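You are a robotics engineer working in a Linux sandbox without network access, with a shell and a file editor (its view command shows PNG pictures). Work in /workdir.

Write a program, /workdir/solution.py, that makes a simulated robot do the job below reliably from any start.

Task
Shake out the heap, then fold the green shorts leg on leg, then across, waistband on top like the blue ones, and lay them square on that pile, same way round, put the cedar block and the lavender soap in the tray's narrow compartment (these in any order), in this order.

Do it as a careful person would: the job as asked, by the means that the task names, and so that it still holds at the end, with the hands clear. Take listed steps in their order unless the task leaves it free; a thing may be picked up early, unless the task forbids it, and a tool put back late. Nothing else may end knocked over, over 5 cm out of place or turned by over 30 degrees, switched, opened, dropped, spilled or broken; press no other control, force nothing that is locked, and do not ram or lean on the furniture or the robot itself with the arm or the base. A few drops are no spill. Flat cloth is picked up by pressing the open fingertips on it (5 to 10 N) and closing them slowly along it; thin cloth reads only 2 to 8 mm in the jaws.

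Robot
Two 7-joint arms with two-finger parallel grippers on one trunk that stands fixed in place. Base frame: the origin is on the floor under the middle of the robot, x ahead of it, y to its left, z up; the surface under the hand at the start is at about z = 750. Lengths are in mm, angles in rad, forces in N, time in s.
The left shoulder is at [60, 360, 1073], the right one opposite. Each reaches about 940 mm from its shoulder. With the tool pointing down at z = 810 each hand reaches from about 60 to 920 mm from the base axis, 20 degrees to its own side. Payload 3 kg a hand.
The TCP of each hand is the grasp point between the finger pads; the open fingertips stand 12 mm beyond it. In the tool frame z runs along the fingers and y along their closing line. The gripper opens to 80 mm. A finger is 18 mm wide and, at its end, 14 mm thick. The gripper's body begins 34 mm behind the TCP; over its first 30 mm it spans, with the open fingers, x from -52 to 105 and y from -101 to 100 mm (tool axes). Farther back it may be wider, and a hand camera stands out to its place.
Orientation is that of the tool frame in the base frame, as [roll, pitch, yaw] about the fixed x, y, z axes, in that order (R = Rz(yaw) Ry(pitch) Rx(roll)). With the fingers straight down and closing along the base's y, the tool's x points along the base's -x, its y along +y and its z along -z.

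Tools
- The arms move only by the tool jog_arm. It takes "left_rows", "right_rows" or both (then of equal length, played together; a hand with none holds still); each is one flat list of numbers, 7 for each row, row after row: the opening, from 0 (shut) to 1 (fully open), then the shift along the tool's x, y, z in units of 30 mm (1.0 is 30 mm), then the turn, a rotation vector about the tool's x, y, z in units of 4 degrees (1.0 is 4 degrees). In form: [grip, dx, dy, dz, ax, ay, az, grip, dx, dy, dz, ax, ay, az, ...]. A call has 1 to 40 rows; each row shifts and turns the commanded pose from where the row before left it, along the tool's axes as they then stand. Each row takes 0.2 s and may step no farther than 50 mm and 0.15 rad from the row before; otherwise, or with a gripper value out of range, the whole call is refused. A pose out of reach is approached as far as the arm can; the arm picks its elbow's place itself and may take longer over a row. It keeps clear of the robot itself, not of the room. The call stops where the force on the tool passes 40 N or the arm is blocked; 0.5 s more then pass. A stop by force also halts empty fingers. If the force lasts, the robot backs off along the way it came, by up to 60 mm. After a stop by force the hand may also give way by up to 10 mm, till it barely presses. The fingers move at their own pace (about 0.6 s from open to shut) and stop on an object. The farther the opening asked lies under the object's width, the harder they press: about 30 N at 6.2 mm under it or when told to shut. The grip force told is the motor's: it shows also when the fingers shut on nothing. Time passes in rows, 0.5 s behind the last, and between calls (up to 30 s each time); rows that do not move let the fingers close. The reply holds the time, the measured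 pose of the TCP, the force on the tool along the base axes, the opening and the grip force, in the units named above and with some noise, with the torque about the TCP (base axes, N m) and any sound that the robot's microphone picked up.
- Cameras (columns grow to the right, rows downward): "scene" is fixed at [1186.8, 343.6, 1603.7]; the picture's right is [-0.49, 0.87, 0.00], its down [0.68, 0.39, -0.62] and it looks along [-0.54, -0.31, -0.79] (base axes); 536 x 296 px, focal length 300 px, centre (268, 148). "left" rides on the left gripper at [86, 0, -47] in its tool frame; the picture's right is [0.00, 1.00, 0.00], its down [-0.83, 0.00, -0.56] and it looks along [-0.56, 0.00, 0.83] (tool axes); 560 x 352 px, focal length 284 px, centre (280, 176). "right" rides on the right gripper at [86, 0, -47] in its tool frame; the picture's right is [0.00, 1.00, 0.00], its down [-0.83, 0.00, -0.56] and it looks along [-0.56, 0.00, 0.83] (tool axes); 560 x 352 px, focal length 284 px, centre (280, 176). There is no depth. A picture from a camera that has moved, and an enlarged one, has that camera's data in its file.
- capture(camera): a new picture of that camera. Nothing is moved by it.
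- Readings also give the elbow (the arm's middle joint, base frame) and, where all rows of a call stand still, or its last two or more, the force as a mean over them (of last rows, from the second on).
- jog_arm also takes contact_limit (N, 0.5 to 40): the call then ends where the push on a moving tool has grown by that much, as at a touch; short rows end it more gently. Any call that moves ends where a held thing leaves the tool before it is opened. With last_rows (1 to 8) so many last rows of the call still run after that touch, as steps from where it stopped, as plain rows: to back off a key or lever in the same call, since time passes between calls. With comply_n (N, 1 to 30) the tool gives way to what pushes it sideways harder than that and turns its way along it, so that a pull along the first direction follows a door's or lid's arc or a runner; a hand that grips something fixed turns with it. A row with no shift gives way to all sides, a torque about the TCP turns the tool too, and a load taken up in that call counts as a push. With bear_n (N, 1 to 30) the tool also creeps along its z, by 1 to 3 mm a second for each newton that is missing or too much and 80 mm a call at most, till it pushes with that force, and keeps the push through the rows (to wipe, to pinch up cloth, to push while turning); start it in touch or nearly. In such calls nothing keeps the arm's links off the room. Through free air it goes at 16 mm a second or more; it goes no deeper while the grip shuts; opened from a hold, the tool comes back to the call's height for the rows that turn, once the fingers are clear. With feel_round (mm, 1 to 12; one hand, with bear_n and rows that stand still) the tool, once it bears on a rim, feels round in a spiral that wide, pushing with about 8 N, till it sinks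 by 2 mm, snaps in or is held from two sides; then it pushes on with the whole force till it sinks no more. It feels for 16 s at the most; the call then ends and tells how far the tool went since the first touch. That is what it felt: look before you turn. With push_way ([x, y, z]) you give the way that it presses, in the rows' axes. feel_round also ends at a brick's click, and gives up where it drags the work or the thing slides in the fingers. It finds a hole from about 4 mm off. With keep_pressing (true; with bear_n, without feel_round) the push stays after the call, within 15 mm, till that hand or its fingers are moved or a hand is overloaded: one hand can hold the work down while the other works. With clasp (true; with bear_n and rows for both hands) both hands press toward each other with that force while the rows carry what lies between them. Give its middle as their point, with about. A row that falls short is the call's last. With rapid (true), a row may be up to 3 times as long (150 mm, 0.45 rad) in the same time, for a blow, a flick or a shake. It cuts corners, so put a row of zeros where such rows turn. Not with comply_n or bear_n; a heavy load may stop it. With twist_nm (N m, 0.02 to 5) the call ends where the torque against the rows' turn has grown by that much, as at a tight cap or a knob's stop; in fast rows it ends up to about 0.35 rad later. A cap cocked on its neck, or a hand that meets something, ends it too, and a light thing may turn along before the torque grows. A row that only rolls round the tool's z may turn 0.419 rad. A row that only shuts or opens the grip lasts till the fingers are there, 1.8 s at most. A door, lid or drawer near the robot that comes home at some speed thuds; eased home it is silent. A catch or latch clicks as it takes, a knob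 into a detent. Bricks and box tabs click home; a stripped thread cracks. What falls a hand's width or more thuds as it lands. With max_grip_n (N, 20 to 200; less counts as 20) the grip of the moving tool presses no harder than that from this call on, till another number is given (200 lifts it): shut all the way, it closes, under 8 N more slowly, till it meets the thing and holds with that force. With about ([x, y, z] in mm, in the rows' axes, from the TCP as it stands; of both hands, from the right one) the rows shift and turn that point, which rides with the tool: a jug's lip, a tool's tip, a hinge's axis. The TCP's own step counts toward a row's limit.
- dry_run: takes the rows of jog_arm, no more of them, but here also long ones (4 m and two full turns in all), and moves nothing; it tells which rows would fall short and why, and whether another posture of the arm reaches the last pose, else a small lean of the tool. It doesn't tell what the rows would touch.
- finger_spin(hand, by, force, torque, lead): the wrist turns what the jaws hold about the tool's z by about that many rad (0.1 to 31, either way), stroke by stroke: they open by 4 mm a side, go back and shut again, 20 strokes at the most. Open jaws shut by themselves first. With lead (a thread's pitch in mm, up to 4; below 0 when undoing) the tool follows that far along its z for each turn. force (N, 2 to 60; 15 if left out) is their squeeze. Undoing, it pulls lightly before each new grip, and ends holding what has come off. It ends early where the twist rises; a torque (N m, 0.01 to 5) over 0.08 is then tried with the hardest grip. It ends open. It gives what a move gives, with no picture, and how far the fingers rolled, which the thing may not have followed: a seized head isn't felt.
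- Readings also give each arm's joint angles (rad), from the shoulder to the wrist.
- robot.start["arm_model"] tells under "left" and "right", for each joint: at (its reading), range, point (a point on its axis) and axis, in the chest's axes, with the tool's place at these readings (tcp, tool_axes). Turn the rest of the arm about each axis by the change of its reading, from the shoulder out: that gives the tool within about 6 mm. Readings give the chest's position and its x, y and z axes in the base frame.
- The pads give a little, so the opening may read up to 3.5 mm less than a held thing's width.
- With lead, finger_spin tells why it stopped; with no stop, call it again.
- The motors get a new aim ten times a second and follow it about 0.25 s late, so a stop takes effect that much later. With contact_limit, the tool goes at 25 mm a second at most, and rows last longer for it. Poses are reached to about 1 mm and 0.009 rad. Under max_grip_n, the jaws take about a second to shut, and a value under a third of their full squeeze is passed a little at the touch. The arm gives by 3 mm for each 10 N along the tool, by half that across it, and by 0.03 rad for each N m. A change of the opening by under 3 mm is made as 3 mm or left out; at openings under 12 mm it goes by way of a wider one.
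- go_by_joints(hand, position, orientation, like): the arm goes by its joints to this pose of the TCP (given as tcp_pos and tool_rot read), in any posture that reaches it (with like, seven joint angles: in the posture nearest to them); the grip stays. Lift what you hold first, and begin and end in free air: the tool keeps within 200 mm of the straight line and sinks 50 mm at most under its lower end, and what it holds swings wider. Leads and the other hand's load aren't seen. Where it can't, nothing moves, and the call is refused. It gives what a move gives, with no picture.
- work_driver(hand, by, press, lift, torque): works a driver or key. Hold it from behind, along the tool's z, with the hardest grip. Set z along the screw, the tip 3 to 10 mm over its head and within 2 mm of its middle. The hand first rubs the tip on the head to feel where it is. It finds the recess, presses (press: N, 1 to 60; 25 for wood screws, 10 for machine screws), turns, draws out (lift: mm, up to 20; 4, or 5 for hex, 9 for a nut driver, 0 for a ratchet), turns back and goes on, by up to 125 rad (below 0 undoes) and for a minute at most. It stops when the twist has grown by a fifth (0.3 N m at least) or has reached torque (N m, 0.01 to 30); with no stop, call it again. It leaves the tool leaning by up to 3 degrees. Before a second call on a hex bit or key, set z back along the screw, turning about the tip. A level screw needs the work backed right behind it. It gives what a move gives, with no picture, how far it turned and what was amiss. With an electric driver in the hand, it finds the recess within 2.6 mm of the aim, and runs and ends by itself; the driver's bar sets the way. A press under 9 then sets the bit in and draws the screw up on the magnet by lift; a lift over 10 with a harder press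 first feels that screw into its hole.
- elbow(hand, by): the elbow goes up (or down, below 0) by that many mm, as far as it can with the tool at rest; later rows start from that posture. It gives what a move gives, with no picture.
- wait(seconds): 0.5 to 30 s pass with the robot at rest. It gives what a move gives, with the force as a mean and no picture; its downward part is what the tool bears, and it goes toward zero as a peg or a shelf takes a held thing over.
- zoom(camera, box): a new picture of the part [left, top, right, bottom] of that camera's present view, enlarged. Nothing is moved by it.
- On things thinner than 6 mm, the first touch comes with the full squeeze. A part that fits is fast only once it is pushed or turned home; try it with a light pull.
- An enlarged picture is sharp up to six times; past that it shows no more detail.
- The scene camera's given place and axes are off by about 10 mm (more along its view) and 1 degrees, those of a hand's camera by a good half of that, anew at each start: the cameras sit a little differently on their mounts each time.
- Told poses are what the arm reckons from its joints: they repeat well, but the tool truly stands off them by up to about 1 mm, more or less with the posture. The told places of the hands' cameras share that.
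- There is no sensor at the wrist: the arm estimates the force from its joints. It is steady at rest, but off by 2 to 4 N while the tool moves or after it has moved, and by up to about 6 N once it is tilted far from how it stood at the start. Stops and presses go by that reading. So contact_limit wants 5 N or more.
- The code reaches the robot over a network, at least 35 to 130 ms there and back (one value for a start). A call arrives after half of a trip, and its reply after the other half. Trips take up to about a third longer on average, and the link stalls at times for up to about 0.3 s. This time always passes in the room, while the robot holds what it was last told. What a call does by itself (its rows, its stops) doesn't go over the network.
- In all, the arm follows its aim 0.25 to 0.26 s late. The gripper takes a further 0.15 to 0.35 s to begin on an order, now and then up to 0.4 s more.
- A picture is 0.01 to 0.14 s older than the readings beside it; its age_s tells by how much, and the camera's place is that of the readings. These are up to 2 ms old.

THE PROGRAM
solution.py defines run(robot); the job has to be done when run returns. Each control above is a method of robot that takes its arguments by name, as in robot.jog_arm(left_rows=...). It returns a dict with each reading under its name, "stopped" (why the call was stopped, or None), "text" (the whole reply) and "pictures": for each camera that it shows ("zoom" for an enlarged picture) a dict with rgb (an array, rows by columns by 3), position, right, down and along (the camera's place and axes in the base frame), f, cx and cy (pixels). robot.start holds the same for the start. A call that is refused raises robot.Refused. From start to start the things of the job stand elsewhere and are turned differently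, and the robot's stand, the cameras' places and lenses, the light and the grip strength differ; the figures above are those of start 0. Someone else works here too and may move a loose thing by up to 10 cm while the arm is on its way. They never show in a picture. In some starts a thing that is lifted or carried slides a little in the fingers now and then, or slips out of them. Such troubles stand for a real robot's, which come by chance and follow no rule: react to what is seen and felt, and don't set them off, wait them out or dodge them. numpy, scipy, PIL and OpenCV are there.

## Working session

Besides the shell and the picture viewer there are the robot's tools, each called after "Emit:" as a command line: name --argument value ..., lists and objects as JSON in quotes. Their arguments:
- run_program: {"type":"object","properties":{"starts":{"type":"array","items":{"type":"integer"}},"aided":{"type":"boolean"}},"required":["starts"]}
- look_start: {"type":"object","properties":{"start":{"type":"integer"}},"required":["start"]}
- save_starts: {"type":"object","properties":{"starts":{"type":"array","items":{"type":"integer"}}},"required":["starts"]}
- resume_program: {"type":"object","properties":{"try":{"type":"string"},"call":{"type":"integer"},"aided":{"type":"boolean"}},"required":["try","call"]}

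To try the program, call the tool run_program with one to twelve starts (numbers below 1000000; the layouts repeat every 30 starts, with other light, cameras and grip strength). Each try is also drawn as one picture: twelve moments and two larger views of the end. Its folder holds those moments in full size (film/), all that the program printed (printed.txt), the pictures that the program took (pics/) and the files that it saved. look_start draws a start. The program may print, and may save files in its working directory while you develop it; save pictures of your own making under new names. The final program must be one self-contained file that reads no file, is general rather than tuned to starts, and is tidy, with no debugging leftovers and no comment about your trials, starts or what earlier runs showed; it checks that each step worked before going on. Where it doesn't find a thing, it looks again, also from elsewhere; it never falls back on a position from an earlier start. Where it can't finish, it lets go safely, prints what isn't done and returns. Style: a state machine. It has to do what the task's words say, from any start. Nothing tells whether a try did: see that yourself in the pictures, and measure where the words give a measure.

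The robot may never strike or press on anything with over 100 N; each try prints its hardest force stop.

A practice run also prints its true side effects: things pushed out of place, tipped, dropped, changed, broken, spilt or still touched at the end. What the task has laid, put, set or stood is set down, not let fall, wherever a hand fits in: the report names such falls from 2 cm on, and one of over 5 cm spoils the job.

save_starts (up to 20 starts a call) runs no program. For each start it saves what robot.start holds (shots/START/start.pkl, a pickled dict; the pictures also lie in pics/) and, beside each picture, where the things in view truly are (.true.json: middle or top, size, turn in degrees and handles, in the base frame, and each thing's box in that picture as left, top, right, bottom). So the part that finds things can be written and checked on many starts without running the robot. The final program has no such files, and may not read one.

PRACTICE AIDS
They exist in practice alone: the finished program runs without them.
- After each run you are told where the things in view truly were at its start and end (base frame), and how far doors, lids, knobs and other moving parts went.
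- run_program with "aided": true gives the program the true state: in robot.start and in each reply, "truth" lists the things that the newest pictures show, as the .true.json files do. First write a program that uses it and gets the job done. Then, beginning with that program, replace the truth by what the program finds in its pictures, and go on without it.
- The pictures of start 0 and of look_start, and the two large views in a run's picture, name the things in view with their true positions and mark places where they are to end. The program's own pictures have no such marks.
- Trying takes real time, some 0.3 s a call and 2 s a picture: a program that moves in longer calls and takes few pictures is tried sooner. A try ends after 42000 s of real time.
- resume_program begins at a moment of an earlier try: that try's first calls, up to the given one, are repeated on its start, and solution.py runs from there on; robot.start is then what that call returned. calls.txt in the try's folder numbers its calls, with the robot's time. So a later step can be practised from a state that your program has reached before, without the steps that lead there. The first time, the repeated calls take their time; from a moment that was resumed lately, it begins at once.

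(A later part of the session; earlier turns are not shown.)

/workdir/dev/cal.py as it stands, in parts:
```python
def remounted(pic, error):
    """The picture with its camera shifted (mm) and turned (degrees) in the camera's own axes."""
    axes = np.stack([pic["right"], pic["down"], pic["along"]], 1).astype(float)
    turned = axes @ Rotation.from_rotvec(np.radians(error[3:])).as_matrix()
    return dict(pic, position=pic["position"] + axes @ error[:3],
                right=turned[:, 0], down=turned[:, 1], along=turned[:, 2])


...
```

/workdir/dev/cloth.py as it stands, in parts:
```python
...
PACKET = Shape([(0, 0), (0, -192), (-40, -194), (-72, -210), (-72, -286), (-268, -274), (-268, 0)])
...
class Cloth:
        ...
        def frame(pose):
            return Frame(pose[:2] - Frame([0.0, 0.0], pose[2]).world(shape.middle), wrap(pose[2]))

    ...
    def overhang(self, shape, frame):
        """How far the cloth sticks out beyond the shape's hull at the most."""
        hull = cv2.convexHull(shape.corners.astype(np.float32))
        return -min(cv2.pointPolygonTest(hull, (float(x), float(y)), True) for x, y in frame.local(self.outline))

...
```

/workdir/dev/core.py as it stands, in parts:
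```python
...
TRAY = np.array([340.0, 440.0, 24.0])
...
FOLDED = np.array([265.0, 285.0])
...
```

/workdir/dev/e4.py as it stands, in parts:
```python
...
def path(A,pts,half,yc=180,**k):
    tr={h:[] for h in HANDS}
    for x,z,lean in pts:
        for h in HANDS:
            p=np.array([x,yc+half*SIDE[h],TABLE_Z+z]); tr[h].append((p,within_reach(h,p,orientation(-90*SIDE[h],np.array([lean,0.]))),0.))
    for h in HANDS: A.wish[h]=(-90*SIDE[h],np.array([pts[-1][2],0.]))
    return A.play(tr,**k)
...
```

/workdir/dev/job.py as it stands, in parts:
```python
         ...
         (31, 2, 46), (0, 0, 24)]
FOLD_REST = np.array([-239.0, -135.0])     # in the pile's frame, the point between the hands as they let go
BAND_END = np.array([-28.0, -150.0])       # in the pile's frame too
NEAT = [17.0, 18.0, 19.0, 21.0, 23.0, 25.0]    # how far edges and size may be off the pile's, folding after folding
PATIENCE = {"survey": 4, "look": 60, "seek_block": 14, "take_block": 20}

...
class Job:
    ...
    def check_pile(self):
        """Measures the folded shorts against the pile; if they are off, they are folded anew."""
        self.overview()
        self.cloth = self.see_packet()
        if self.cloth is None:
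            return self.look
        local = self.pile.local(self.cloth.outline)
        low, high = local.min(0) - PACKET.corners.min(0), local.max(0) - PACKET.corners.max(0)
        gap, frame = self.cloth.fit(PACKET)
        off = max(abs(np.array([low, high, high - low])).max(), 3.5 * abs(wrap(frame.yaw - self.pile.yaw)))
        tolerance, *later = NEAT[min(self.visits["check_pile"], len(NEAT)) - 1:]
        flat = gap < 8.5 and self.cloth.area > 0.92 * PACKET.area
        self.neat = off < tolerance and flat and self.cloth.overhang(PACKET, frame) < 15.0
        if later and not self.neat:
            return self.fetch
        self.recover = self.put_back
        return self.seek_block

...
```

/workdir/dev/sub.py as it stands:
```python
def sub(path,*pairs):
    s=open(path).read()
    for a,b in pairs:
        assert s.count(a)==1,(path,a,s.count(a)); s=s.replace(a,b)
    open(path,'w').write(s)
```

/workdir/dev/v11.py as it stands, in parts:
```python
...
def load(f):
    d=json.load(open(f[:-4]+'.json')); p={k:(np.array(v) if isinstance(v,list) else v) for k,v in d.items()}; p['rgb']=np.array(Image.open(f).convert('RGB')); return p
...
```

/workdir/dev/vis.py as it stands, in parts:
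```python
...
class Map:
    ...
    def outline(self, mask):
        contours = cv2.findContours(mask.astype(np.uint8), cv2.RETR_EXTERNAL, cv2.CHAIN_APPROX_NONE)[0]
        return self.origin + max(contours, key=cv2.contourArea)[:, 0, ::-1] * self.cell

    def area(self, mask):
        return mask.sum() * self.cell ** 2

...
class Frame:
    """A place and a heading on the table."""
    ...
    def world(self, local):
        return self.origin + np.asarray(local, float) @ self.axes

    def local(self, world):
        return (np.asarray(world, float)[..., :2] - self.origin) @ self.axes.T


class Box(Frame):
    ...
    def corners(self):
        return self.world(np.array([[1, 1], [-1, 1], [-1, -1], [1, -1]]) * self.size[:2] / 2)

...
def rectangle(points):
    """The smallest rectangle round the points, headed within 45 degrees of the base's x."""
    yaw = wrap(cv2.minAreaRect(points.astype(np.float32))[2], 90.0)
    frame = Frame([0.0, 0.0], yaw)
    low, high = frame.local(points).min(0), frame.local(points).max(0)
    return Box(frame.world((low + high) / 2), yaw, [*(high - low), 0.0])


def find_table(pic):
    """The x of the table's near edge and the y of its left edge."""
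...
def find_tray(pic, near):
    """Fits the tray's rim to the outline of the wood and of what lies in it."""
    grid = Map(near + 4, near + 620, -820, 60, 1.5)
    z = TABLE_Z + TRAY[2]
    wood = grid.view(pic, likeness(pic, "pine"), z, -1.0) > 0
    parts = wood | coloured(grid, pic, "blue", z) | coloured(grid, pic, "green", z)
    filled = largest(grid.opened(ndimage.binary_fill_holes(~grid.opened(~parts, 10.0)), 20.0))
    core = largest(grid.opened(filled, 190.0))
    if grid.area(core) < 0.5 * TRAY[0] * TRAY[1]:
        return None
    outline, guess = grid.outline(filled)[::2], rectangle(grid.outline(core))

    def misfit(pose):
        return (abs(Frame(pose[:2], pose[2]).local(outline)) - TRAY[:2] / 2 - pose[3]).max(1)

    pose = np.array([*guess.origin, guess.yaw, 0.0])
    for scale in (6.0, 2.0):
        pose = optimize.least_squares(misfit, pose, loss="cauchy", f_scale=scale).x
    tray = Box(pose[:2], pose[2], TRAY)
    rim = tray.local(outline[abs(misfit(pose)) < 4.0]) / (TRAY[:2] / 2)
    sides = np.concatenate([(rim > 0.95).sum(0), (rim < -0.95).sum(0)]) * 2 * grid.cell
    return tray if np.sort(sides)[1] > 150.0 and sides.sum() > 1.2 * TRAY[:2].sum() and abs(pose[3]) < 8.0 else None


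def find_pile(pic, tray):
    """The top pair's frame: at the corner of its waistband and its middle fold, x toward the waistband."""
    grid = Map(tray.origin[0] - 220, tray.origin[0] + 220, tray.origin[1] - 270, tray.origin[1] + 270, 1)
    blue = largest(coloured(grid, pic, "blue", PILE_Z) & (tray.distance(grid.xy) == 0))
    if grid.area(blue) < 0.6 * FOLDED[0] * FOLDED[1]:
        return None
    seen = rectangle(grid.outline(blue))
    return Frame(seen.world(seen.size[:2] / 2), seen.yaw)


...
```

```bash
cd /workdir && cat dev/cloth.py && cat dev/v13.py && cat dev/v11.py && cat dev/sub.py dev/mk.sh dev/b.sh
```

```text
# ---------------------------------------------------------------- the shorts

def mirrored(half):
    return half + [(x, -y) for x, y in half[::-1] if y]


class Shape:
    """An outline of the shorts: the origin is the middle of the waist, the legs point to -x."""

    def __init__(self, corners):
        self.corners = np.array(corners, float)
        edges = zip(self.corners, np.roll(self.corners, -1, 0))
        self.outline = np.vstack([np.linspace(a, b, int(np.linalg.norm(b - a) / 2), False) for a, b in edges])
        self.tree = cKDTree(self.outline)
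        moments = cv2.moments(self.corners.astype(np.float32))
        self.area = moments["m00"]
        self.middle = np.array([moments["m10"], moments["m01"]]) / self.area


WAIST, HEM, LENGTH = 195.0, 277.0, 462.0
FOLD_AT = 260.0            # from the waist to the cross fold
ONE_SIDE = [(0, 0), (0, WAIST), (-40, WAIST + 2), (-130, 236), (-260, 266), (-LENGTH, HEM), (-442, 33), (-265, 14),
            (-250, 0)]
FLAT = Shape(mirrored(ONE_SIDE))
TUCKED = Shape(mirrored([(-18, 0), (0, 167), (-35, 158), (-200, 208), (-450, 250), (-465, 60), (-285, 12),
                         (-280, 0)]))
STRADDLED = Shape(mirrored([(4, 0), (0, 187), (-45, 190), (-150, 232), (-260, 255), (-440, 282), (-448, 255),
                            (-285, 0)]))
LEG_ON_LEG = Shape([(x, -y) for x, y in ONE_SIDE])
PACKET = Shape([(0, 0), (0, -192), (-40, -194), (-72, -210), (-72, -286), (-268, -274), (-268, 0)])


class Corner:
    """A tip of the cloth's outline and the way into the cloth from there."""

    def __init__(self, tip, inward):
        self.tip, self.inward = np.array(tip, float), unit(inward)


class Cloth:
    """The shorts as they lie, seen from above."""

    def __init__(self, pic, grid, mask):
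        self.pic = pic
        self.points = grid.xy[mask]
        self.outline = grid.outline(mask)
        self.area = grid.area(mask)
        self.cell = grid.cell
        self.middle = grid.xy.reshape(-1, 2)[np.argmax(ndimage.distance_transform_edt(mask))]
        self.sparse = grid.xy[::3, ::3][mask[::3, ::3]]

    def around(self, point, radius):
        return self.points[np.linalg.norm(self.points - point, axis=1) < radius]

    def corner_at(self, tip):
        return Corner(tip, self.around(tip, 50.0).mean(0) - tip)

    def corner(self, outward, near=None, radius=80.0):
        """The outline's farthest tip in a direction, within the radius if a place is named."""
        outline = self.outline
        if near is not None:
            distance = np.linalg.norm(outline - near, axis=1)
            outline = outline[distance < max(radius, distance.min() + 20.0)]
        reach = outline @ unit(outward)
        best = outline[np.argmax(reach)]
        level = (reach > reach.max() - 3.0) & (np.linalg.norm(outline - best, axis=1) < 30.0)
        return self.corner_at(outline[level].mean(0))

    def tips(self):
        """The outline's corners, the sharpest first."""
        outline = self.outline[::3]
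        fullness = np.array([(np.linalg.norm(self.sparse - p, axis=1) < 45.0).sum() for p in outline])
        fullness = fullness * (3 * self.cell) ** 2 / (np.pi * 45.0 ** 2)
        tips = []
        for i in np.argsort(fullness):
            if fullness[i] < 0.45 and all(np.linalg.norm(outline[i] - t.tip) > 70.0 for t in tips):
                tips.append(self.corner_at(outline[i]))
        return tips

    def spans(self, first, second):
        """Whether the cloth fills the straight line between two corners."""
        line = np.linspace(first.tip + 15.0 * first.inward, second.tip + 15.0 * second.inward, 20)
        return cKDTree(self.sparse).query(line)[0].max() < 12.0

    def fit(self, shape):
        """The mean gap between the shape's outline and the cloth's at their best match, and that frame."""
        tree, seen, drawn = cKDTree(self.outline), self.outline[::7], shape.outline[::7]

        def frame(pose):
            return Frame(pose[:2] - Frame([0.0, 0.0], pose[2]).world(shape.middle), wrap(pose[2]))

        def gaps(pose):
            placed = frame(pose)
            return np.concatenate([shape.tree.query(placed.local(seen))[0], tree.query(placed.world(drawn))[0]])

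        poses = [np.array([*self.sparse.mean(0), yaw]) for yaw in range(0, 360, 10)]
        means = np.array([gaps(pose).mean() for pose in poses])
        lows = [i for i in np.argsort(means) if means[i] <= min(means[i - 1], means[(i + 1) % 36])]
        fits = [optimize.least_squares(gaps, poses[i], loss="soft_l1", f_scale=10.0, x_scale=[1.0, 1.0, 0.2],
                                       max_nfev=12) for i in lows[:3]]
        best = min(fits, key=lambda fit: fit.fun.mean())
        return best.fun.mean(), frame(best.x)

    def waist_corner(self, frame, side):
        return self.corner(np.array([1.0, 0.75 * side]) @ frame.axes, frame.world([0.0, WAIST * side]))

    def hem_corner(self, frame, side):
        return self.corner(np.array([-1.0, 0.75 * side]) @ frame.axes, frame.world([-450.0, 260.0 * side]))

    def cross_line(self, frame):
        """Where the line of the cross fold meets the middle fold of shorts that lie leg on leg, and its length."""
        local = frame.local(self.outline)
        waist = np.median(local[(local[:, 0] > -90.0) & (abs(local[:, 1] + WAIST / 2) < 60.0), 0])
        band = local[abs(local[:, 0] - waist + FOLD_AT - 8.0) < 14.0, 1]
        fold, seam = np.median(band[band > -100.0]), np.median(band[band < -100.0])
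        return np.array([waist - FOLD_AT, fold]), fold - seam

    def overhang(self, shape, frame):
        """How far the cloth sticks out beyond the shape's hull at the most."""
        hull = cv2.convexHull(shape.corners.astype(np.float32))
        return -min(cv2.pointPolygonTest(hull, (float(x), float(y)), True) for x, y in frame.local(self.outline))

    def rolled_back(self, frame, waist):
        """A waistband whose upper layer has rolled back draws its corners in and shows as a ridge."""
        corners = np.mean([frame.local(self.waist_corner(frame, side).tip)[0] for side in (1, -1)])
        strip = Map(waist - 120.0, waist - 40.0, -90.0, 90.0, 1.5)
        strip.xy = frame.world(strip.xy)
        light = strip.view(self.pic, colours(self.pic)[..., 2].copy(), TABLE_Z + 5.0)
        ridges = abs(ndimage.gaussian_filter(light, (1.5, 8.0), order=(1, 0))).mean(1)
        return corners < waist + 10.0 and ridges[20:].mean() - ridges[:20].mean() > 0.01

    def middle_line(self, frame):
        """Where to pinch the waistband's middle and the gap between the legs; None if the band is rolled over."""
        local = frame.local(self.outline)
        gap = local[(abs(local[:, 1]) < 70.0) & (abs(local[:, 0] + 300.0) < 120.0)]
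        crotch = gap[gap[:, 0] > gap[:, 0].max() - 5.0].mean(0) if len(gap) else np.array([-250.0, 0.0])
        waist = np.median(local[(abs(local[:, 1] - crotch[1]) < 25.0) & (local[:, 0] > -120.0), 0])
        if waist - crotch[0] < 250.0 or self.rolled_back(frame, waist):
            return None
        between = np.array([min(crotch[0] - 20.0, -340.0), crotch[1]])
        while between[0] < crotch[0] - 20.0:
            row = gap[abs(gap[:, 0] - between[0]) < 4.0, 1]
            if len(row) == 0 or np.ptp(row) < 58.0:
                between[1] = (row.min() + row.max()) / 2 if len(row) else between[1]
                break
            between[0] += 5.0
        return frame.world([waist - 32.0, 0.7 * crotch[1] - 6.0]), frame.world(between)


def find_cloth(pic, grid, least=8000.0, z=TABLE_Z + 5.0):
    mask = cloth_mask(grid, pic, z)
    return Cloth(pic, grid, mask) if grid.area(mask) > least else None


def hanging_length(pic, hand_pos):
    """How far the cloth reaches down from the hand, in a picture taken from the side."""
    rows, columns = np.nonzero(largest(ndimage.binary_opening(likeness(pic, "green") > 0, iterations=2)))
    if len(rows) < 500:
        return None
    ways = ((columns[:, None] - pic["cx"]) * pic["right"] + (rows[:, None] - pic["cy"]) * pic["down"]
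            + pic["f"] * pic["along"])
    toward = unit((hand_pos - pic["position"])[:2])
    depth = (hand_pos - pic["position"])[:2] @ toward / np.maximum(ways[:, :2] @ toward, 1.0)
    return hand_pos[2] - np.percentile(pic["position"][2] + depth * ways[:, 2], 0.1)


# ---------------------------------------------------------------- grasps

def clearance(pos, rot, opening, obstacles):
    """The least gap from the gripper's body to the table and from body or fingers to an obstacle."""
    fingers = [[x, s * (opening / 2 + y), TIP] for x in (-9, 9) for s in (-1, 1) for y in (0, 16)]
    points = pos + np.vstack([BODY, fingers]) @ rot.T
    heights = points[:, 2] - TABLE_Z
    return min([heights[:len(BODY)].min()]
               + [np.hypot(box.distance(points), np.maximum(heights - box.size[2], 0.0)).min()
                  for box in obstacles])


def attainable(hand, pos, rot):
    stretch, roll = wrist_state(hand, pos, rot)
    return WRIST_NEAR < stretch < WRIST_REACH and -198.0 < roll < 108.0


class Pinch:
    """Where and how a hand stands to pinch up cloth, and by how much it is to turn later."""

    def __init__(self, xy, yaw, lean, opening, floor, later):
        self.xy, self.yaw, self.opening = np.array(xy, float), yaw, opening
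        self.tilt = direction(yaw) * lean
        self.rot = orientation(yaw, self.tilt)
        self.pos = at(xy, floor + 9.0 * abs(np.sin(np.radians(lean)))) - self.rot[:, 2] * TIP
        self.later, self.corner, self.bite = later, None, 0.0


def plan_pinch(hand, xy, closing, obstacles, later=0.0, leeway=90.0, opening=76.0, floor=TABLE_Z,
               facing=None, slant=0.0):
    """The pinch nearest to that slant which closes near the given heading and leaves room for a later turn."""
    azimuth = heading(at(xy, 0.0) - SHOULDER[hand])
    options = []
    for off in np.arange(-leeway, leeway + 1.0, 10.0):
        for flip in (90.0, -90.0):
            yaw = wrist_yaw(hand, at(xy, 0.0), closing + off + flip)
            strain = max(abs(yaw + t - azimuth + 45.0 * SIDE[hand]) for t in (0.0, later))
            for lean in (0, 5, -5, 10, -10, 14, -15, -20, -25, -30, -35, -40):
                cost = 0.6 * abs(off) + abs(lean - slant) + 0.04 * strain + max(strain - 135.0, 0.0)
                if facing is not None and abs(wrap(yaw - facing)) > 100.0:
                    cost += 20.0
                options.append((cost, yaw, lean))
    for _, yaw, lean in sorted(options):
        pinch = Pinch(xy, yaw, lean, opening, floor, later)
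        if attainable(hand, pinch.pos, pinch.rot) and clearance(pinch.pos, pinch.rot, opening, obstacles) > 6.0:
            return pinch
    return None


class Carry:
    """How the right hand takes a block, and how it stands to set it down."""

    def __init__(self, take, put, width):
        self.take, self.put, self.width = take, put, width


def plan_carry(block, tips_height, spot, floor, near_block, near_spot):
    """Grips across the block's width if there is room, else across its length; the block stays level."""
    outward = unit(block.origin - SHOULDER["right"][:2])
    options = [(cost + abs(lean) + 3.0 * side + 2.0 * abs(off), quarter, spare, flip + off, lean, side, end)
               for cost, quarter, spare in ((0, 0, 24), (8, 0, 16), (25, 90, 14), (40, 0, 10))
               for flip in (0, 180) for off in (0, -10, 10) for end in (90, -90)
               for lean in (0, -10, 10, -20, -25, -30) for side in (0, 4, 8, 12, 16)]
    for _, quarter, spare, flip, lean, side, end in sorted(options):
        opening = min(block.size[0 if quarter else 1] + spare, 80.0)
        pos = at(block.origin, TABLE_Z + tips_height + TIP + opening / 2 * np.sin(np.radians(side)))
        yaw = wrist_yaw("right", pos, block.yaw + quarter + flip)
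        slant = np.array([lean, side * np.sign(direction(yaw + 90.0) @ outward)])
        take = Way(pos, yaw, slant @ Frame(pos, yaw).axes, opening / 80.0)
        pos = at(spot.world([0.0, 10.0 if quarter else 1.0]), pos[2] + floor)
        yaw = wrist_yaw("right", pos, spot.yaw + end)
        put = Way(pos, yaw, slant @ Frame(pos, yaw).axes)
        if all(attainable("right", way.pos, orientation(way.yaw, way.tilt))
               and way.pos[2] > lowest_height(orientation(way.yaw, way.tilt))
               and clearance(way.pos, orientation(way.yaw, way.tilt), opening, boxes) > 4.0
               for way, boxes in ((take, near_block), (put, near_spot))):
            return Carry(take, put, block.size[0 if quarter else 1])
    return None
import sys; ARGS=sys.argv[1:]; sys.argv=['','none']
exec(open('/workdir/dev/v11.py').read().split('tiles=[]')[0])
exec(''.join(open(f'/workdir/dev/{n}.py').read() for n in('core','vis')))
for run in sorted(sum([glob.glob(f'/workdir/runs/{t}_start*') for t in ARGS],[])):
    M=np.load(f'/tmp/mount_{os.path.basename(run)}.npy')
    fs=[f for f in sorted(glob.glob(run+'/pics/*.png')) if 'scene' not in f][:8]
    near,left=find_table(remounted(load(fs[6]),M[0])); out=[]
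    for f in fs[::-2]:
        p=remounted(load(f),M[1]); T=find_tray(p,near); pl=T and find_pile(p,T)
        out.append('-' if not T else 'T' if not pl else f'{pl.origin.round()}{pl.yaw:.1f}')
    print(run[-3:],near,left,*out)
# packets of clean runs: rectified last overview picture with the blue pile's outline
import sys,glob,json,os,numpy as np,cv2
from PIL import Image
exec(open('/workdir/dev/clean_A.py').read())
def load(f):
    d=json.load(open(f[:-4]+'.json')); p={k:(np.array(v) if isinstance(v,list) else v) for k,v in d.items()}; p['rgb']=np.array(Image.open(f).convert('RGB')); return p
def bright(im): return np.clip(255*(im/255.)**.7,0,255).astype(np.uint8)
tiles=[]
for run in sorted(glob.glob(f'/workdir/runs/{sys.argv[1]}_start*')):
    if sys.argv[2:] and run.split('start')[-1] not in sys.argv[2:]: continue
    fs=[f for f in sorted(glob.glob(run+'/pics/*_right.png')) if np.linalg.norm(np.array(json.load(open(f[:-4]+'.json'))['position'])-[470,-340,1200])<25]
    cache=f'/tmp/mount_{os.path.basename(run)}.npy'
    if not os.path.exists(cache):
        first=[f for f in sorted(glob.glob(run+'/pics/*.png')) if 'scene' not in f][:8]
        m=mount_errors([(f.split('_')[-1][:-4],load(f)) for f in first]); np.save(cache,np.array([m['left'],m['right']]))
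    M=np.load(cache)[1]
    ps=[remounted(load(f),M) for f in fs]; pile=None; packets=[]
    for f,p in zip(fs,ps):
        tray=find_tray(p,320.0) or find_tray(p,345.) or find_tray(p,390.)
        pl=tray and find_pile(p,tray)
        if pl:
            pile,T,bp=pl,tray,p; G=Map(T.origin[0]-220,T.origin[0]+220,T.origin[1]-270,T.origin[1]+270,1); blue=G.area(ndimage.binary_fill_holes(largest(coloured(G,p,'blue',PILE_Z))))
        elif pile is not None: packets.append((f,p))
    for f,p in packets:
        x,y=T.origin; c=find_cloth(p,Map(x-260,x+260,y-320,y+320,1.5),20000,PILE_Z+22)
        if not c: print(run[-8:],f[-13:],'none'); continue
        l=pile.local(c.outline); lo,hi=l.min(0)-PACKET.corners.min(0),l.max(0)-PACKET.corners.max(0); g,fr=c.fit(PACKET)
        d=np.array([-cv2.pointPolygonTest(PACKET.corners.astype(np.float32),(float(a),float(b)),True) for a,b in l]); h=l[(l[:,1]<-235)&(l[:,1]>-262)&(l[:,0]>-150),0]
        np.save(f'/workdir/dev/outl_{os.path.basename(run)}_{f[-13:-10]}.npy',l)
        print(f'beyond {d.max():.0f} at {l[d.argmax()].round()} hem {np.median(h)+72 if len(h) else np.nan:.0f} |',end=' ')
        print(f'{run[-8:]} {f[-13:-10]} lo{lo.round()} hi{hi.round()} size{(hi-lo).round()} gap {g:.1f} yaw {wrap(fr.yaw-pile.yaw):.1f} over {c.overhang(PACKET,fr):.0f} area {c.area/PACKET.area:.3f} blue {blue/PACKET.area:.3f}')
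    if not packets: print(run,'no packet'); continue
    f,p=packets[-1]; G=Map(x-190,x+190,y-240,y+200,0.9)
    im=bright(G.view(p,p['rgb'],PILE_Z+22))[...,::-1].copy()
    px=lambda q:((np.array(q)-G.origin)/G.cell)[...,::-1].round().astype(np.int32)
    cv2.polylines(im,[px(pile.world(PACKET.corners))],True,(0,0,255),1); cv2.putText(im,run[-8:],(5,15),0,.5,(0,255,255),1); tiles.append(im[:420,:485])
while len(tiles)%4: tiles.append(tiles[0]*0)
cv2.imwrite('/workdir/dev/v.png',np.vstack([np.hstack(tiles[i:i+4]) for i in range(0,len(tiles),4)]))
def sub(path,*pairs):
    s=open(path).read()
    for a,b in pairs:
        assert s.count(a)==1,(path,a,s.count(a)); s=s.replace(a,b)
    open(path,'w').write(s)
#!/bin/bash
cd /workdir; cat "$@" > solution.py; python3 -m py_compile solution.py
#!/bin/bash
cd /workdir; dev/mk.sh dev/core.py dev/vis.py dev/cal.py dev/cloth.py dev/job.py dev/dbg.py dev/dbg2.py "$@"
```

```bash
cd /workdir && cat > dev/v14.py <<'EOF'
import sys; ARGS=sys.argv[1:]; sys.argv=['','none']
exec(open('/workdir/dev/v11.py').read().split('tiles=[]')[0])
src=''.join(open(f'/workdir/dev/{n}.py').read() for n in('core','vis'))
src=src.replace("    return tray if np.sort(sides)","    global DBG; DBG=(sides.round(),pose.round(1),guess.origin.round(),round(guess.yaw,1),guess.size.round())\n    return tray if np.sort(sides)")
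exec(src)
for run in sorted(sum([glob.glob(f'/workdir/runs/{t}') for t in ARGS],[])):
    M=np.load(f'/tmp/mount_{os.path.basename(run)}.npy')
    fs=[f for f in sorted(glob.glob(run+'/pics/*.png')) if 'scene' not in f][:8]
    near,left=find_table(remounted(load(fs[6]),M[0])); print(run[-3:],near,left)
    for f in fs[::-2]:
        DBG=None
        p=remounted(load(f),M[1]); T=find_tray(p,near); pl=T and find_pile(p,T)
        print('   ',f[-13:-10],'-' if not T else 'T' if not pl else f'{pl.origin.round()}{pl.yaw:.1f}',*(DBG or ()))
EOF
ls /tmp/mount_037* | wc -l; python3 dev/v14.py '037_start*'
```

```text
12
172 342.0 502.0
    010 [ 687. -243.]-1.0 [432. 366. 456. 357.] [ 552.5 -352.1   -1.4    1.6] [ 552. -351.] 0.0 [345. 442.   0.]
    006 [ 693. -244.]-0.7 [462. 339. 282. 327.] [ 548.9 -351.9   -1.4    2.5] [ 549. -353.] 0.0 [346. 442.   0.]
    003 [ 689. -248.]-1.1 [405. 363. 411.   0.] [ 551.4 -350.5   -1.4    1.3] [ 552. -328.] 0.0 [344. 396.   0.]
    000 -
174 340.0 502.0
    010 [ 671. -246.]-1.1 [453. 360. 456. 360.] [ 5.373e+02 -3.533e+02 -1.200e+00 -1.000e-01] [ 537. -354.] 0.0 [340. 438.   0.]
    006 [ 679. -245.]-0.6 [456. 285.  75. 276.] [ 5.376e+02 -3.530e+02 -1.200e+00  1.000e-01] [ 526. -354.] 0.0 [364. 438.   0.]
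    003 [ 674. -251.]-1.3 [399. 357. 321.   0.] [ 5.370e+02 -3.533e+02 -1.400e+00  1.000e-01] [ 538. -331.] 0.0 [340. 393.   0.]
    000 -
175 340.0 502.0
    010 [ 680. -241.]0.0 [420. 339. 171. 345.] [ 5.487e+02 -3.503e+02 -2.000e-01 -4.000e-01] [ 534. -350.] 0.0 [369. 438.   0.]
    006 [ 691. -241.]0.0 [453. 354.  24. 348.] [ 5.506e+02 -3.499e+02 -1.000e-01 -2.000e-01] [ 532. -350.] 0.0 [376. 440.   0.]
    003 - [414.  42. 369. 426.] [ 5.320e+02 -2.772e+02 -2.000e-01  1.790e+01] [ 540. -323.] 0.0 [358. 386.   0.]
    000 -
177 340.0 504.0
    010 [ 671. -246.]-2.0 [459. 363. 396. 357.] [ 535.5 -353.4   -1.9    1.1] [ 535. -354.] 0.0 [344. 441.   0.]
    007 [ 679. -245.]-1.4 [459. 300.  69. 282.] [ 534.3 -353.3   -1.8    1.8] [ 526. -354.] 0.0 [363. 440.   0.]
    003 [ 674. -251.]-1.7 [399. 363. 297.   0.] [ 534.7 -352.1   -1.9    1.2] [ 535. -328.] 0.0 [344. 393.   0.]
    000 - [0. 0. 0. 0.] [ 555.5 -336.3   -1.6  -17. ] [ 556. -338.] 0.0 [304. 408.   0.]
178 338.0 502.0
    010 [ 661. -236.]-0.6 [414. 357. 210. 354.] [ 528.4 -345.7   -0.6    0.8] [ 520. -346.] 0.0 [357. 441.   0.]
    006 [ 671. -235.]-0.5 [456. 276.  57. 273.] [ 5.287e+02 -3.452e+02 -5.000e-01  1.200e+00] [ 521. -346.] 0.0 [358. 441.   0.]
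    003 - [414.   0. 294. 393.] [ 5.206e+02 -2.957e+02 -3.000e-01  8.100e+00] [ 529. -324.] 0.0 [340. 398.   0.]
    000 - [0. 0. 0. 0.] [ 5.583e+02 -3.156e+02 -4.000e-01 -2.940e+01] [ 559. -315.] 0.0 [280. 380.   0.]
179 340.0 502.0
    010 [ 678. -240.]-1.0 [456. 360. 453. 360.] [ 5.446e+02 -3.479e+02 -1.100e+00 -2.000e-01] [ 544. -348.] 0.0 [340. 438.   0.]
    006 [ 685. -239.]-0.6 [453. 360.  99. 318.] [ 542.5 -347.3   -1.     0.7] [ 529. -347.] 0.0 [370. 440.   0.]
    003 [ 680. -244.]-1.0 [402.   0. 405. 363.] [ 5.445e+02 -3.002e+02 -1.000e+00  3.000e-01] [ 544. -323.] 0.0 [340. 394.   0.]
    000 - [ 36. 252. 429. 207.] [ 6.485e+02 -3.495e+02 -5.000e-01  6.000e-01] [ 596. -349.] 0.0 [237. 438.   0.]
180 342.0 500.0
    010 [ 682. -241.]-2.5 [459. 363. 459. 366.] [ 547.  -346.8   -2.2    1.5] [ 547. -347.] 0.0 [345. 443.   0.]
    006 [ 689. -241.]-2.5 [459. 348.  87. 330.] [ 542.  -346.5   -2.4    2.5] [ 531. -347.] 0.0 [370. 442.   0.]
    003 [ 684. -246.]-2.4 [399.   0. 408. 168.] [ 546.  -304.8   -2.4    1.2] [ 545. -324.] 0.0 [344. 400.   0.]
    000 -
182 340.0 500.0
    010 [ 675. -284.]-0.3 [408. 360. 456. 363.] [ 5.444e+02 -3.952e+02 -2.000e-01  4.000e-01] [ 544. -396.] 0.0 [340. 441.   0.]
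    006 [ 684. -284.]0.0 [456. 363.  51. 306.] [ 5.428e+02 -3.950e+02 -2.000e-01  9.000e-01] [ 529. -395.] 0.0 [370. 440.   0.]
    003 [ 677. -289.]0.0 [360.   0. 360. 360.] [ 5.440e+02 -3.022e+02  0.000e+00  1.000e-01] [ 544. -348.] 0.0 [340. 347.   0.]
    000 -
189 342.0 500.0
    010 [ 672. -288.]-2.6 [456. 357. 390. 351.] [ 5.359e+02 -3.928e+02 -2.600e+00 -4.000e-01] [ 536. -392.] 0.0 [342. 438.   0.]
    006 [ 680. -288.]-2.3 [450. 360.  51. 285.] [ 535.1 -392.9   -2.6    0. ] [ 526. -392.] 0.0 [360. 438.   0.]
    003 [ 675. -292.]-2.6 [357. 360. 267.   0.] [ 5.344e+02 -3.928e+02 -2.900e+00  3.000e-01] [ 536. -350.] 0.0 [339. 352.   0.]
    000 -
194 342.0 502.0
    010 [ 672. -276.]0.7 [399. 357. 450. 354.] [ 5.440e+02 -3.898e+02  1.100e+00 -3.000e-01] [ 543. -390.] 0.0 [340. 438.   0.]
    006 [ 695. -277.]-5.0 [420. 357.  48. 309.] [ 544.2 -389.4    1.2   -0.6] [ 530. -389.] 0.0 [368. 437.   0.]
    003 [ 676. -282.]0.7 [372. 357. 363.   0.] [ 543.9 -389.7    1.    -0.6] [ 543. -349.] 0.0 [338. 357.   0.]
    000 -
198 340.0 500.0
    010 - [456.   3. 282. 381.] [ 529.8 -334.8   -2.7    9.8] [ 528. -345.] 0.0 [368. 437.   0.]
    006 [ 683. -244.]-2.4 [453. 360.  27. 300.] [ 536.3 -346.6   -2.5    1. ] [ 526. -347.] 0.0 [364. 440.   0.]
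    003 - [393.  12. 210. 225.] [ 531.8 -292.2   -2.4   10.4] [ 538. -323.] 0.0 [348. 398.   0.]
    000 - [0. 0. 0. 0.] [ 577.  -312.1   -2.9  -37.9] [ 578. -321.] 0.0 [261. 376.   0.]
203 390.0 448.0
    010 [ 717. -297.]0.0 [453. 360. 453. 357.] [ 5.874e+02 -4.061e+02 -5.000e-01  1.000e-01] [ 588. -406.] 0.0 [342. 438.   0.]
    007 [ 724. -296.]0.0 [453. 357. 123. 345.] [ 5.852e+02 -4.062e+02 -4.000e-01 -3.000e-01] [ 575. -406.] 0.0 [362. 438.   0.]
    003 [ 718. -301.]-0.3 [348. 360. 348.   0.] [ 5.862e+02 -4.062e+02 -3.000e-01 -1.000e-01] [ 587. -354.] 0.0 [340. 335.   0.]
    000 - [0. 0. 0. 0.] [ 6.286e+02 -3.667e+02 -5.000e-01 -4.190e+01] [ 629. -391.] 0.0 [256. 405.   0.]
```

```bash
cd /workdir && cat > /tmp/ed.py <<'EOF'
exec(open('/workdir/dev/sub.py').read())
sub('dev/vis.py',
('''    """Fits the tray's rim to the outline of the wood and of what lies in it."""''',
 '''    """Fits the tray's rim to the outline of the wood and of what lies in it. Its near side may not stand out."""'''),
('''    pose = np.array([*guess.origin, guess.yaw, 0.0])
    for scale in (6.0, 2.0):
        pose = optimize.least_squares(misfit, pose, loss="cauchy", f_scale=scale).x
''','''    pose, most = np.array([*guess.origin, guess.yaw, 0.0]), np.array([np.inf, np.inf, np.inf, 3.0])
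    for scale in (6.0, 2.0):
        pose = optimize.least_squares(misfit, pose, loss="cauchy", f_scale=scale, bounds=(-most, most)).x
'''),
('''    sides = np.concatenate([(rim > 0.95).sum(0), (rim < -0.95).sum(0)]) * 2 * grid.cell
    return tray if np.sort(sides)[1] > 150.0 and sides.sum() > 1.2 * TRAY[:2].sum() and abs(pose[3]) < 8.0 else None
''','''    sides = np.array([*(rim > 0.95).sum(0), (rim[:, 1] < -0.95).sum()]) * 2 * grid.cell
    return tray if sides.min() > 150.0 and sides.sum() > TRAY[:2].sum() else None
'''))
EOF
python3 /tmp/ed.py && sed -i 's/return tray if np.sort(sides)/return tray if sides.min()/g' dev/v14.py && python3 dev/v14.py '037_start*' | grep -v '000 -' | cut -c1-100
```

```text
172 342.0 502.0
    010 [ 687. -243.]-1.0 [432. 366. 357.] [ 552.5 -352.1   -1.4    1.6] [ 552. -351.] 0.0 [345. 442
    006 [ 693. -244.]-0.7 [462. 339. 327.] [ 548.9 -351.9   -1.4    2.5] [ 549. -353.] 0.0 [346. 442
    003 - [405. 363.   0.] [ 551.4 -350.5   -1.4    1.3] [ 552. -328.] 0.0 [344. 396.   0.]
174 340.0 502.0
    010 [ 671. -246.]-1.1 [453. 360. 360.] [ 5.373e+02 -3.533e+02 -1.200e+00 -1.000e-01] [ 537. -354
    006 [ 679. -245.]-0.6 [456. 285. 276.] [ 5.376e+02 -3.530e+02 -1.200e+00  1.000e-01] [ 526. -354
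    003 - [399. 357.   0.] [ 5.370e+02 -3.533e+02 -1.400e+00  1.000e-01] [ 538. -331.] 0.0 [340. 393
175 340.0 502.0
    010 [ 680. -241.]0.0 [420. 339. 345.] [ 5.487e+02 -3.503e+02 -2.000e-01 -4.000e-01] [ 534. -350.
    006 [ 691. -241.]0.0 [453. 354. 348.] [ 5.506e+02 -3.499e+02 -1.000e-01 -2.000e-01] [ 532. -350.
    003 - [ 24.  18. 348.] [ 5.339e+02 -2.922e+02 -3.000e-01  3.000e+00] [ 540. -323.] 0.0 [358. 386
177 340.0 504.0
    010 [ 671. -246.]-2.0 [459. 363. 357.] [ 535.5 -353.4   -1.9    1.1] [ 535. -354.] 0.0 [344. 441
    007 [ 679. -245.]-1.4 [459. 300. 282.] [ 534.3 -353.3   -1.8    1.8] [ 526. -354.] 0.0 [363. 440
    003 - [399. 363.   0.] [ 534.7 -352.1   -1.9    1.2] [ 535. -328.] 0.0 [344. 393.   0.]
178 338.0 502.0
    010 [ 661. -236.]-0.6 [414. 357. 354.] [ 528.4 -345.7   -0.6    0.8] [ 520. -346.] 0.0 [357. 441
    006 [ 671. -235.]-0.5 [456. 276. 273.] [ 5.287e+02 -3.452e+02 -5.000e-01  1.200e+00] [ 521. -346
    003 - [408.   0. 354.] [ 5.283e+02 -3.033e+02 -4.000e-01  5.000e-01] [ 529. -324.] 0.0 [340. 398
179 340.0 502.0
    010 [ 678. -240.]-1.0 [456. 360. 360.] [ 5.446e+02 -3.479e+02 -1.100e+00 -2.000e-01] [ 544. -348
    006 [ 685. -239.]-0.6 [453. 360. 318.] [ 542.5 -347.3   -1.     0.7] [ 529. -347.] 0.0 [370. 440
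    003 - [402.   0. 363.] [ 5.445e+02 -3.002e+02 -1.000e+00  3.000e-01] [ 544. -323.] 0.0 [340. 394
180 342.0 500.0
    010 [ 682. -241.]-2.5 [459. 363. 366.] [ 547.  -346.8   -2.2    1.5] [ 547. -347.] 0.0 [345. 443
    006 [ 689. -241.]-2.5 [459. 348. 330.] [ 542.  -346.5   -2.4    2.5] [ 531. -347.] 0.0 [370. 442
    003 - [399.   0. 168.] [ 546.  -304.8   -2.4    1.2] [ 545. -324.] 0.0 [344. 400.   0.]
182 340.0 500.0
    010 [ 675. -284.]-0.3 [408. 360. 363.] [ 5.444e+02 -3.952e+02 -2.000e-01  4.000e-01] [ 544. -396
    006 [ 684. -284.]0.0 [456. 363. 306.] [ 5.428e+02 -3.950e+02 -2.000e-01  9.000e-01] [ 529. -395.
    003 - [360.   0. 360.] [ 5.440e+02 -3.022e+02  0.000e+00  1.000e-01] [ 544. -348.] 0.0 [340. 347
189 342.0 500.0
    010 [ 672. -288.]-2.6 [456. 357. 351.] [ 5.359e+02 -3.928e+02 -2.600e+00 -4.000e-01] [ 536. -392
    006 [ 680. -288.]-2.3 [450. 360. 285.] [ 535.1 -392.9   -2.6    0. ] [ 526. -392.] 0.0 [360. 438
    003 - [357. 360.   0.] [ 5.344e+02 -3.928e+02 -2.900e+00  3.000e-01] [ 536. -350.] 0.0 [339. 352
194 342.0 502.0
    010 [ 672. -276.]0.7 [399. 357. 354.] [ 5.440e+02 -3.898e+02  1.100e+00 -3.000e-01] [ 543. -390.
    006 [ 695. -277.]-5.0 [420. 357. 309.] [ 544.2 -389.4    1.2   -0.6] [ 530. -389.] 0.0 [368. 437
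    003 - [372. 357.   0.] [ 543.9 -389.7    1.    -0.6] [ 543. -349.] 0.0 [338. 357.   0.]
198 340.0 500.0
    010 [ 673. -242.]-2.6 [453. 357. 351.] [ 5.388e+02 -3.453e+02 -2.800e+00  1.000e-01] [ 528. -345
    006 [ 683. -244.]-2.4 [453. 360. 300.] [ 536.3 -346.6   -2.5    1. ] [ 526. -347.] 0.0 [364. 440
    003 - [132.  18. 345.] [ 5.356e+02 -2.985e+02 -1.000e-01  3.000e+00] [ 538. -323.] 0.0 [348. 398
203 390.0 448.0
    010 [ 717. -297.]0.0 [453. 360. 357.] [ 5.874e+02 -4.061e+02 -5.000e-01  1.000e-01] [ 588. -406.
    007 [ 724. -296.]0.0 [453. 357. 345.] [ 5.852e+02 -4.062e+02 -4.000e-01 -3.000e-01] [ 575. -406.
    003 - [348. 360.   0.] [ 5.862e+02 -4.062e+02 -3.000e-01 -1.000e-01] [ 587. -354.] 0.0 [340. 335
```

```bash
cd /workdir && sed -n 1,60p dev/core.py && cat > dev/v15.py <<'EOF'
import sys; ARGS=sys.argv[1:]; sys.argv=['','none']
exec(open('/workdir/dev/v11.py').read().split('tiles=[]')[0])
src=''.join(open(f'/workdir/dev/{n}.py').read() for n in('core','vis'))
src=src.replace("    seen = rectangle(grid.outline(blue))\n","    seen = rectangle(grid.outline(blue)); global DBG; DBG=(seen.size[:2].round(),round(grid.area(blue)/seen.size[0]/seen.size[1],2),round(seen.yaw-tray.yaw,1))\n")
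exec(src)
for run in sorted(sum([glob.glob(f'/workdir/runs/{t}') for t in ARGS],[])):
    M=np.load(f'/tmp/mount_{os.path.basename(run)}.npy')
    fs=[f for f in sorted(glob.glob(run+'/pics/*.png')) if 'scene' not in f][:8]
    near,left=find_table(remounted(load(fs[6]),M[0])); print(run[-3:],end=' ')
    more=[f for f in sorted(glob.glob(run+'/pics/*_right.png')) if np.linalg.norm(np.array(json.load(open(f[:-4]+'.json'))['position'])-[470,-340,1200])<25]
    for f in [fs[-3]]+more:
        DBG=None
        p=remounted(load(f),M[1]); T=find_tray(p,near); pl=T and find_pile(p,T)
        print('|',f[-13:-10],'-' if not T else 'T' if not pl else f'{pl.origin.round()}{pl.yaw:.1f}',*(DBG or ()),end=' ')
    print()
EOF
python3 dev/v15.py '037_start*'
```

```text
"""Shakes out the green shorts, folds them onto the pile and puts the two blocks in the tray.

The shorts are passed from hold to hold (one tip, both ends, both hems, both ends of the waistband) till
they lie flat, lifted by their middle line so that leg falls on leg, lifted by the line of the cross fold,
and laid on the pile. A picture after each lay decides the next state. Lengths are in mm, headings in degrees.
"""
from collections import Counter
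from contextlib import suppress

import cv2
import numpy as np
from scipy import ndimage, optimize
from scipy.spatial import cKDTree
from scipy.spatial.transform import Rotation

HANDS = ("left", "right")
SIDE = {"left": 1.0, "right": -1.0}
SHOULDER = {"left": np.array([60.0, 360.0, 1073.0]), "right": np.array([60.0, -360.0, 1073.0])}
TABLE_Z = 750.0
TIP = 12.0                 # the fingertips stand this far beyond the TCP
WRIST_BACK = 207.0         # from the TCP back to the wrist, along the tool
WRIST_OFFSET = 88.0        # from the tool's axis to the wrist's centre
WRIST_REACH = 695.0        # shoulder to wrist centre, with a margin
WRIST_NEAR = 275.0         # the same with the elbow folded
CAMERA_AT = np.array([86.0, 0.0, -47.0])
CAMERA_AXES = np.array([[0.0, 1.0, 0.0], [-0.8268, 0.0, -0.5625], [-0.5625, 0.0, 0.8268]]).T
BODY = np.array([[x, y, -34.0] for x in (-52, 0, 45) for y in (-100, -50, 0, 50, 100)]
                + [[105.0, y, -34.0] for y in (-25, 25)])
UP = np.array([0.0, 0.0, 1.0])
UPRIGHT = np.zeros(2)
EASY_POSTURE = [0.0, 0.0, 0.0, 2.0, 0.0, 1.0, 0.0]
ROLL_RANGE = (-3.4, 1.85)  # of the last joint, with a margin

TRAY = np.array([340.0, 440.0, 24.0])
TRAY_FLOOR = 6.0
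NARROW_AT = 169.0          # from the tray's middle to that of its narrow compartment
NARROW = np.array([324.0, 86.0, 24.0])
PILE_Z = TABLE_Z + 36.0
FOLDED = np.array([265.0, 285.0])
BLOCKS = {"cedar block": ("cedar", (70.0, 40.0, 22.0)), "lavender soap": ("soap", (66.0, 42.0, 24.0))}


# ---------------------------------------------------------------- geometry

def unit(v):
    v = np.asarray(v, float)
    return v / max(np.linalg.norm(v), 1e-9)


def heading(v):
    return float(np.degrees(np.arctan2(v[1], v[0])))


def direction(degrees):
    return np.array([np.cos(np.radians(degrees)), np.sin(np.radians(degrees))])


def wrap(degrees, period=360.0):
    return (degrees + period / 2) % period - period / 2

172 | 006 [ 693. -244.]-0.7 [273. 298.] 0.87 0.6 | 010 [ 687. -243.]-1.0 [266. 300.] 0.88 0.3 | 187 [ 688. -243.]-1.7 [266. 301.] 0.88 -0.3 | 202 T 
174 | 006 [ 679. -245.]-0.6 [272. 296.] 0.86 0.6 | 010 [ 671. -246.]-1.1 [263. 298.] 0.88 0.1 | 136 [ 670. -246.]-1.2 [263. 297.] 0.88 0.0 | 152 T 
175 | 006 [ 691. -241.]0.0 [266. 295.] 0.87 0.1 | 010 [ 680. -241.]0.0 [262. 296.] 0.88 0.2 | 188 [ 680. -241.]-0.3 [260. 296.] 0.88 -0.0 | 203 T 
177 | 007 [ 679. -245.]-1.4 [274. 299.] 0.87 0.4 | 010 [ 671. -246.]-2.0 [265. 301.] 0.88 -0.1 | 110 [ 672. -246.]-2.0 [266. 300.] 0.87 -0.1 | 126 T 
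178 | 006 [ 671. -235.]-0.5 [270. 298.] 0.87 -0.0 | 010 [ 661. -236.]-0.6 [263. 299.] 0.88 0.0 | 114 [ 660. -237.]-0.6 [262. 297.] 0.88 0.0 | 130 T 
179 | 006 [ 685. -239.]-0.6 [271. 296.] 0.87 0.4 | 010 [ 678. -240.]-1.0 [262. 297.] 0.88 0.0 | 139 [ 677. -240.]-1.0 [262. 297.] 0.88 0.0 | 154 T 
180 | 006 [ 689. -241.]-2.5 [275. 299.] 0.87 -0.1 | 010 [ 682. -241.]-2.5 [265. 300.] 0.88 -0.3 | 101 [ 683. -242.]-2.7 [265. 300.] 0.88 -0.4 | 119 T 
182 | 006 [ 684. -284.]0.0 [271. 297.] 0.87 0.2 | 010 [ 675. -284.]-0.3 [263. 297.] 0.88 -0.1 | 099 [ 676. -284.]-0.4 [263. 298.] 0.88 -0.1 | 115 T 
189 | 006 [ 680. -288.]-2.3 [271. 295.] 0.86 0.3 | 010 [ 672. -288.]-2.6 [263. 297.] 0.87 -0.0 | 153 [ 672. -288.]-3.0 [262. 297.] 0.87 -0.3 | 168 T | 254 [ 672. -288.]-3.0 [262. 297.] 0.87 -0.3 | 268 T 
194 | 006 [ 695. -277.]-5.0 [287. 306.] 0.8 -6.2 | 010 [ 672. -276.]0.7 [263. 297.] 0.88 -0.4 | 110 [ 672. -275.]0.7 [262. 299.] 0.88 -0.4 | 126 T | 211 [ 672. -276.]0.7 [263. 297.] 0.88 -0.4 | 226 T | 309 [ 672. -277.]0.7 [263. 297.] 0.88 -0.4 | 323 T 
198 | 006 [ 683. -244.]-2.4 [271. 294.] 0.87 0.2 | 010 [ 673. -242.]-2.6 [260. 295.] 0.88 0.1 | 185 [ 674. -243.]-2.8 [260. 295.] 0.88 0.1 | 199 T 
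203 | 007 [ 724. -296.]0.0 [269. 295.] 0.86 0.4 | 010 [ 717. -297.]0.0 [263. 294.] 0.87 0.5 | 097 [ 716. -297.]-0.3 [262. 295.] 0.87 0.1 | 114 T 
```

```bash
cd /workdir && cat > /tmp/ed.py <<'EOF'
exec(open('/workdir/dev/sub.py').read())
sub('dev/vis.py',
('''    return Frame(seen.world(seen.size[:2] / 2), seen.yaw)
''','''    return Frame(seen.world(seen.size[:2] / 2), seen.yaw) if abs(seen.size[0] - FOLDED[0]) < 16.0 else None
'''))
sub('dev/cloth.py',
('FOLD_AT = 260.0 ','FOLD_AT = 264.0 '),
('''        self.tree = cKDTree(self.outline)
''','''        self.tree = cKDTree(self.outline)
        self.hull = cv2.convexHull(self.corners.astype(np.float32))
'''),
('''    def overhang(self, shape, frame):
        """How far the cloth sticks out beyond the shape's hull at the most."""
        hull = cv2.convexHull(shape.corners.astype(np.float32))
        return -min(cv2.pointPolygonTest(hull, (float(x), float(y)), True) for x, y in frame.local(self.outline))
''','''    def overhang(self, corners, frame):
        """How far the cloth sticks out beyond a polygon in that frame at the most."""
        polygon = corners.astype(np.float32)
        return -min(cv2.pointPolygonTest(polygon, (float(x), float(y)), True) for x, y in frame.local(self.outline))
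'''))
sub('dev/job.py',
('FOLD_REST = np.array([-239.0, -135.0])','FOLD_REST = np.array([-242.0, -135.0])'),
('''NEAT = [17.0, 18.0, 19.0, 21.0, 23.0, 25.0]    # how far edges and size may be off the pile's, folding after folding
PATIENCE = {"survey": 4, "look": 60,''',
'''# How far edges and size may be off the pile's, and how far anything may stand out over it, folding after folding.
NEAT = [(17.0, 15.0), (18.0, 15.0), (19.0, 15.0), (20.0, 15.0), (21.0, 20.0), (23.0, 25.0), (25.0, 40.0), (25.0, 40.0)]
PATIENCE = {"survey": 4, "look": 80,'''),
('''        tolerance, *later = NEAT[min(self.visits["check_pile"], len(NEAT)) - 1:]
        flat = gap < 8.5 and self.cloth.area > 0.92 * PACKET.area
        self.neat = off < tolerance and flat and self.cloth.overhang(PACKET, frame) < 15.0
''','''        (tolerance, leeway), *later = NEAT[min(self.visits["check_pile"], len(NEAT)) - 1:]
        shapely = gap < 8.5 and self.cloth.area > 0.92 * PACKET.area and self.cloth.overhang(PACKET.hull, frame) < 15.0
        self.neat = shapely and off < tolerance and self.cloth.overhang(PACKET.corners, self.pile) < leeway
'''))
EOF
python3 /tmp/ed.py && python3 dev/v11.py 037 | cut -c1-170; for r in runs/037_start*; do echo -n "$r "; tail -n1 $r/calls.txt | cut -c1-60; done
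```

```text
beyond 16 at [-156. -297.] hem 1 | start172 202 lo[ -8. -11.] hi[-4. -4.] size[4. 7.] gap 4.1 yaw 1.7 over 8 area 0.978 blue 1.012
beyond 8 at [-136. -291.] hem 2 | start174 152 lo[-7. -5.] hi[-6. -6.] size[ 2. -2.] gap 4.6 yaw 0.9 over 4 area 0.959 blue 0.989
beyond 15 at [  -4. -207.] hem -12 | start175 203 lo[-4. -1.] hi[ -2. -11.] size[ 2. -9.] gap 5.2 yaw -0.9 over 2 area 0.943 blue 0.979
beyond 21 at [ -51. -268.] hem 19 | start177 126 lo[ -1. -12.] hi[10. -3.] size[11.  9.] gap 4.3 yaw 1.3 over 11 area 1.006 blue 1.010
beyond 20 at [ -52. -250.] hem 19 | start178 130 lo[-1.  0.] hi[ 14. -11.] size[ 14. -12.] gap 5.3 yaw -0.9 over 9 area 0.975 blue 0.994
beyond 14 at [ -55. -217.] hem 12 | start179 154 lo[-1.  0.] hi[ 4. -8.] size[ 5. -8.] gap 5.0 yaw 0.5 over 4 area 0.963 blue 0.989
beyond 9 at [-231. -285.] hem -3 | start180 119 lo[-9. -4.] hi[ 4. -5.] size[12. -1.] gap 2.1 yaw 0.1 over 7 area 1.004 blue 1.010
beyond 37 at [ -35. -262.] hem 34 | start182 115 lo[6. 5.] hi[ 6. -7.] size[  0. -12.] gap 6.6 yaw 0.9 over 6 area 0.954 blue 0.991
beyond 27 at [ -45. -252.] hem 24 | start189 168 lo[ 0. 17.] hi[ 9. -1.] size[  9. -17.] gap 7.2 yaw 0.7 over 5 area 0.937 blue 0.985
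beyond 26 at [ -46. -255.] hem 22 | start189 268 lo[3. 9.] hi[ 5. -2.] size[  2. -11.] gap 6.3 yaw 2.7 over 2 area 0.935 blue 0.985
beyond 17 at [ -55. -253.] hem 6 | start194 126 lo[-7. 11.] hi[16. -3.] size[ 23. -14.] gap 5.9 yaw 0.8 over 14 area 0.971 blue 0.993
beyond 50 at [ -22. -243.] hem 29 | start194 226 lo[ 8. -5.] hi[28.  2.] size[20.  7.] gap 5.6 yaw 4.7 over 11 area 0.985 blue 0.993
beyond 19 at [ -53. -237.] hem 19 | start194 323 lo[0. 2.] hi[ 7. -3.] size[ 7. -5.] gap 5.1 yaw 0.7 over 3 area 0.968 blue 0.993
start198 185_right.png none
beyond 24 at [ -37. -220.] hem 11 | start198 199 lo[5. 2.] hi[14. -3.] size[ 9. -5.] gap 4.4 yaw 0.5 over 6 area 0.976 blue 0.975
beyond 18 at [ -54. -252.] hem 16 | start203 114 lo[2. 3.] hi[ 5. -3.] size[ 2. -6.] gap 5.4 yaw -0.9 over 2 area 0.961 blue 0.977
runs/037_start172 193 435.0 s jog_arm
runs/037_start174 149 313.4 s jog_arm
runs/037_start175 197 416.3 s jog_arm
runs/037_start177 128 268.5 s jog_arm
runs/037_start178 131 289.4 s jog_arm
runs/037_start179 160 353.3 s jog_arm
runs/037_start180 139 269.5 s jog_arm
runs/037_start182 127 278.9 s jog_arm
runs/037_start189 256 564.9 s jog_arm
runs/037_start194 307 735.3 s go_by_joints
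runs/037_start198 202 398.0 s jog_arm
runs/037_start203 117 254.4 s jog_arm
```

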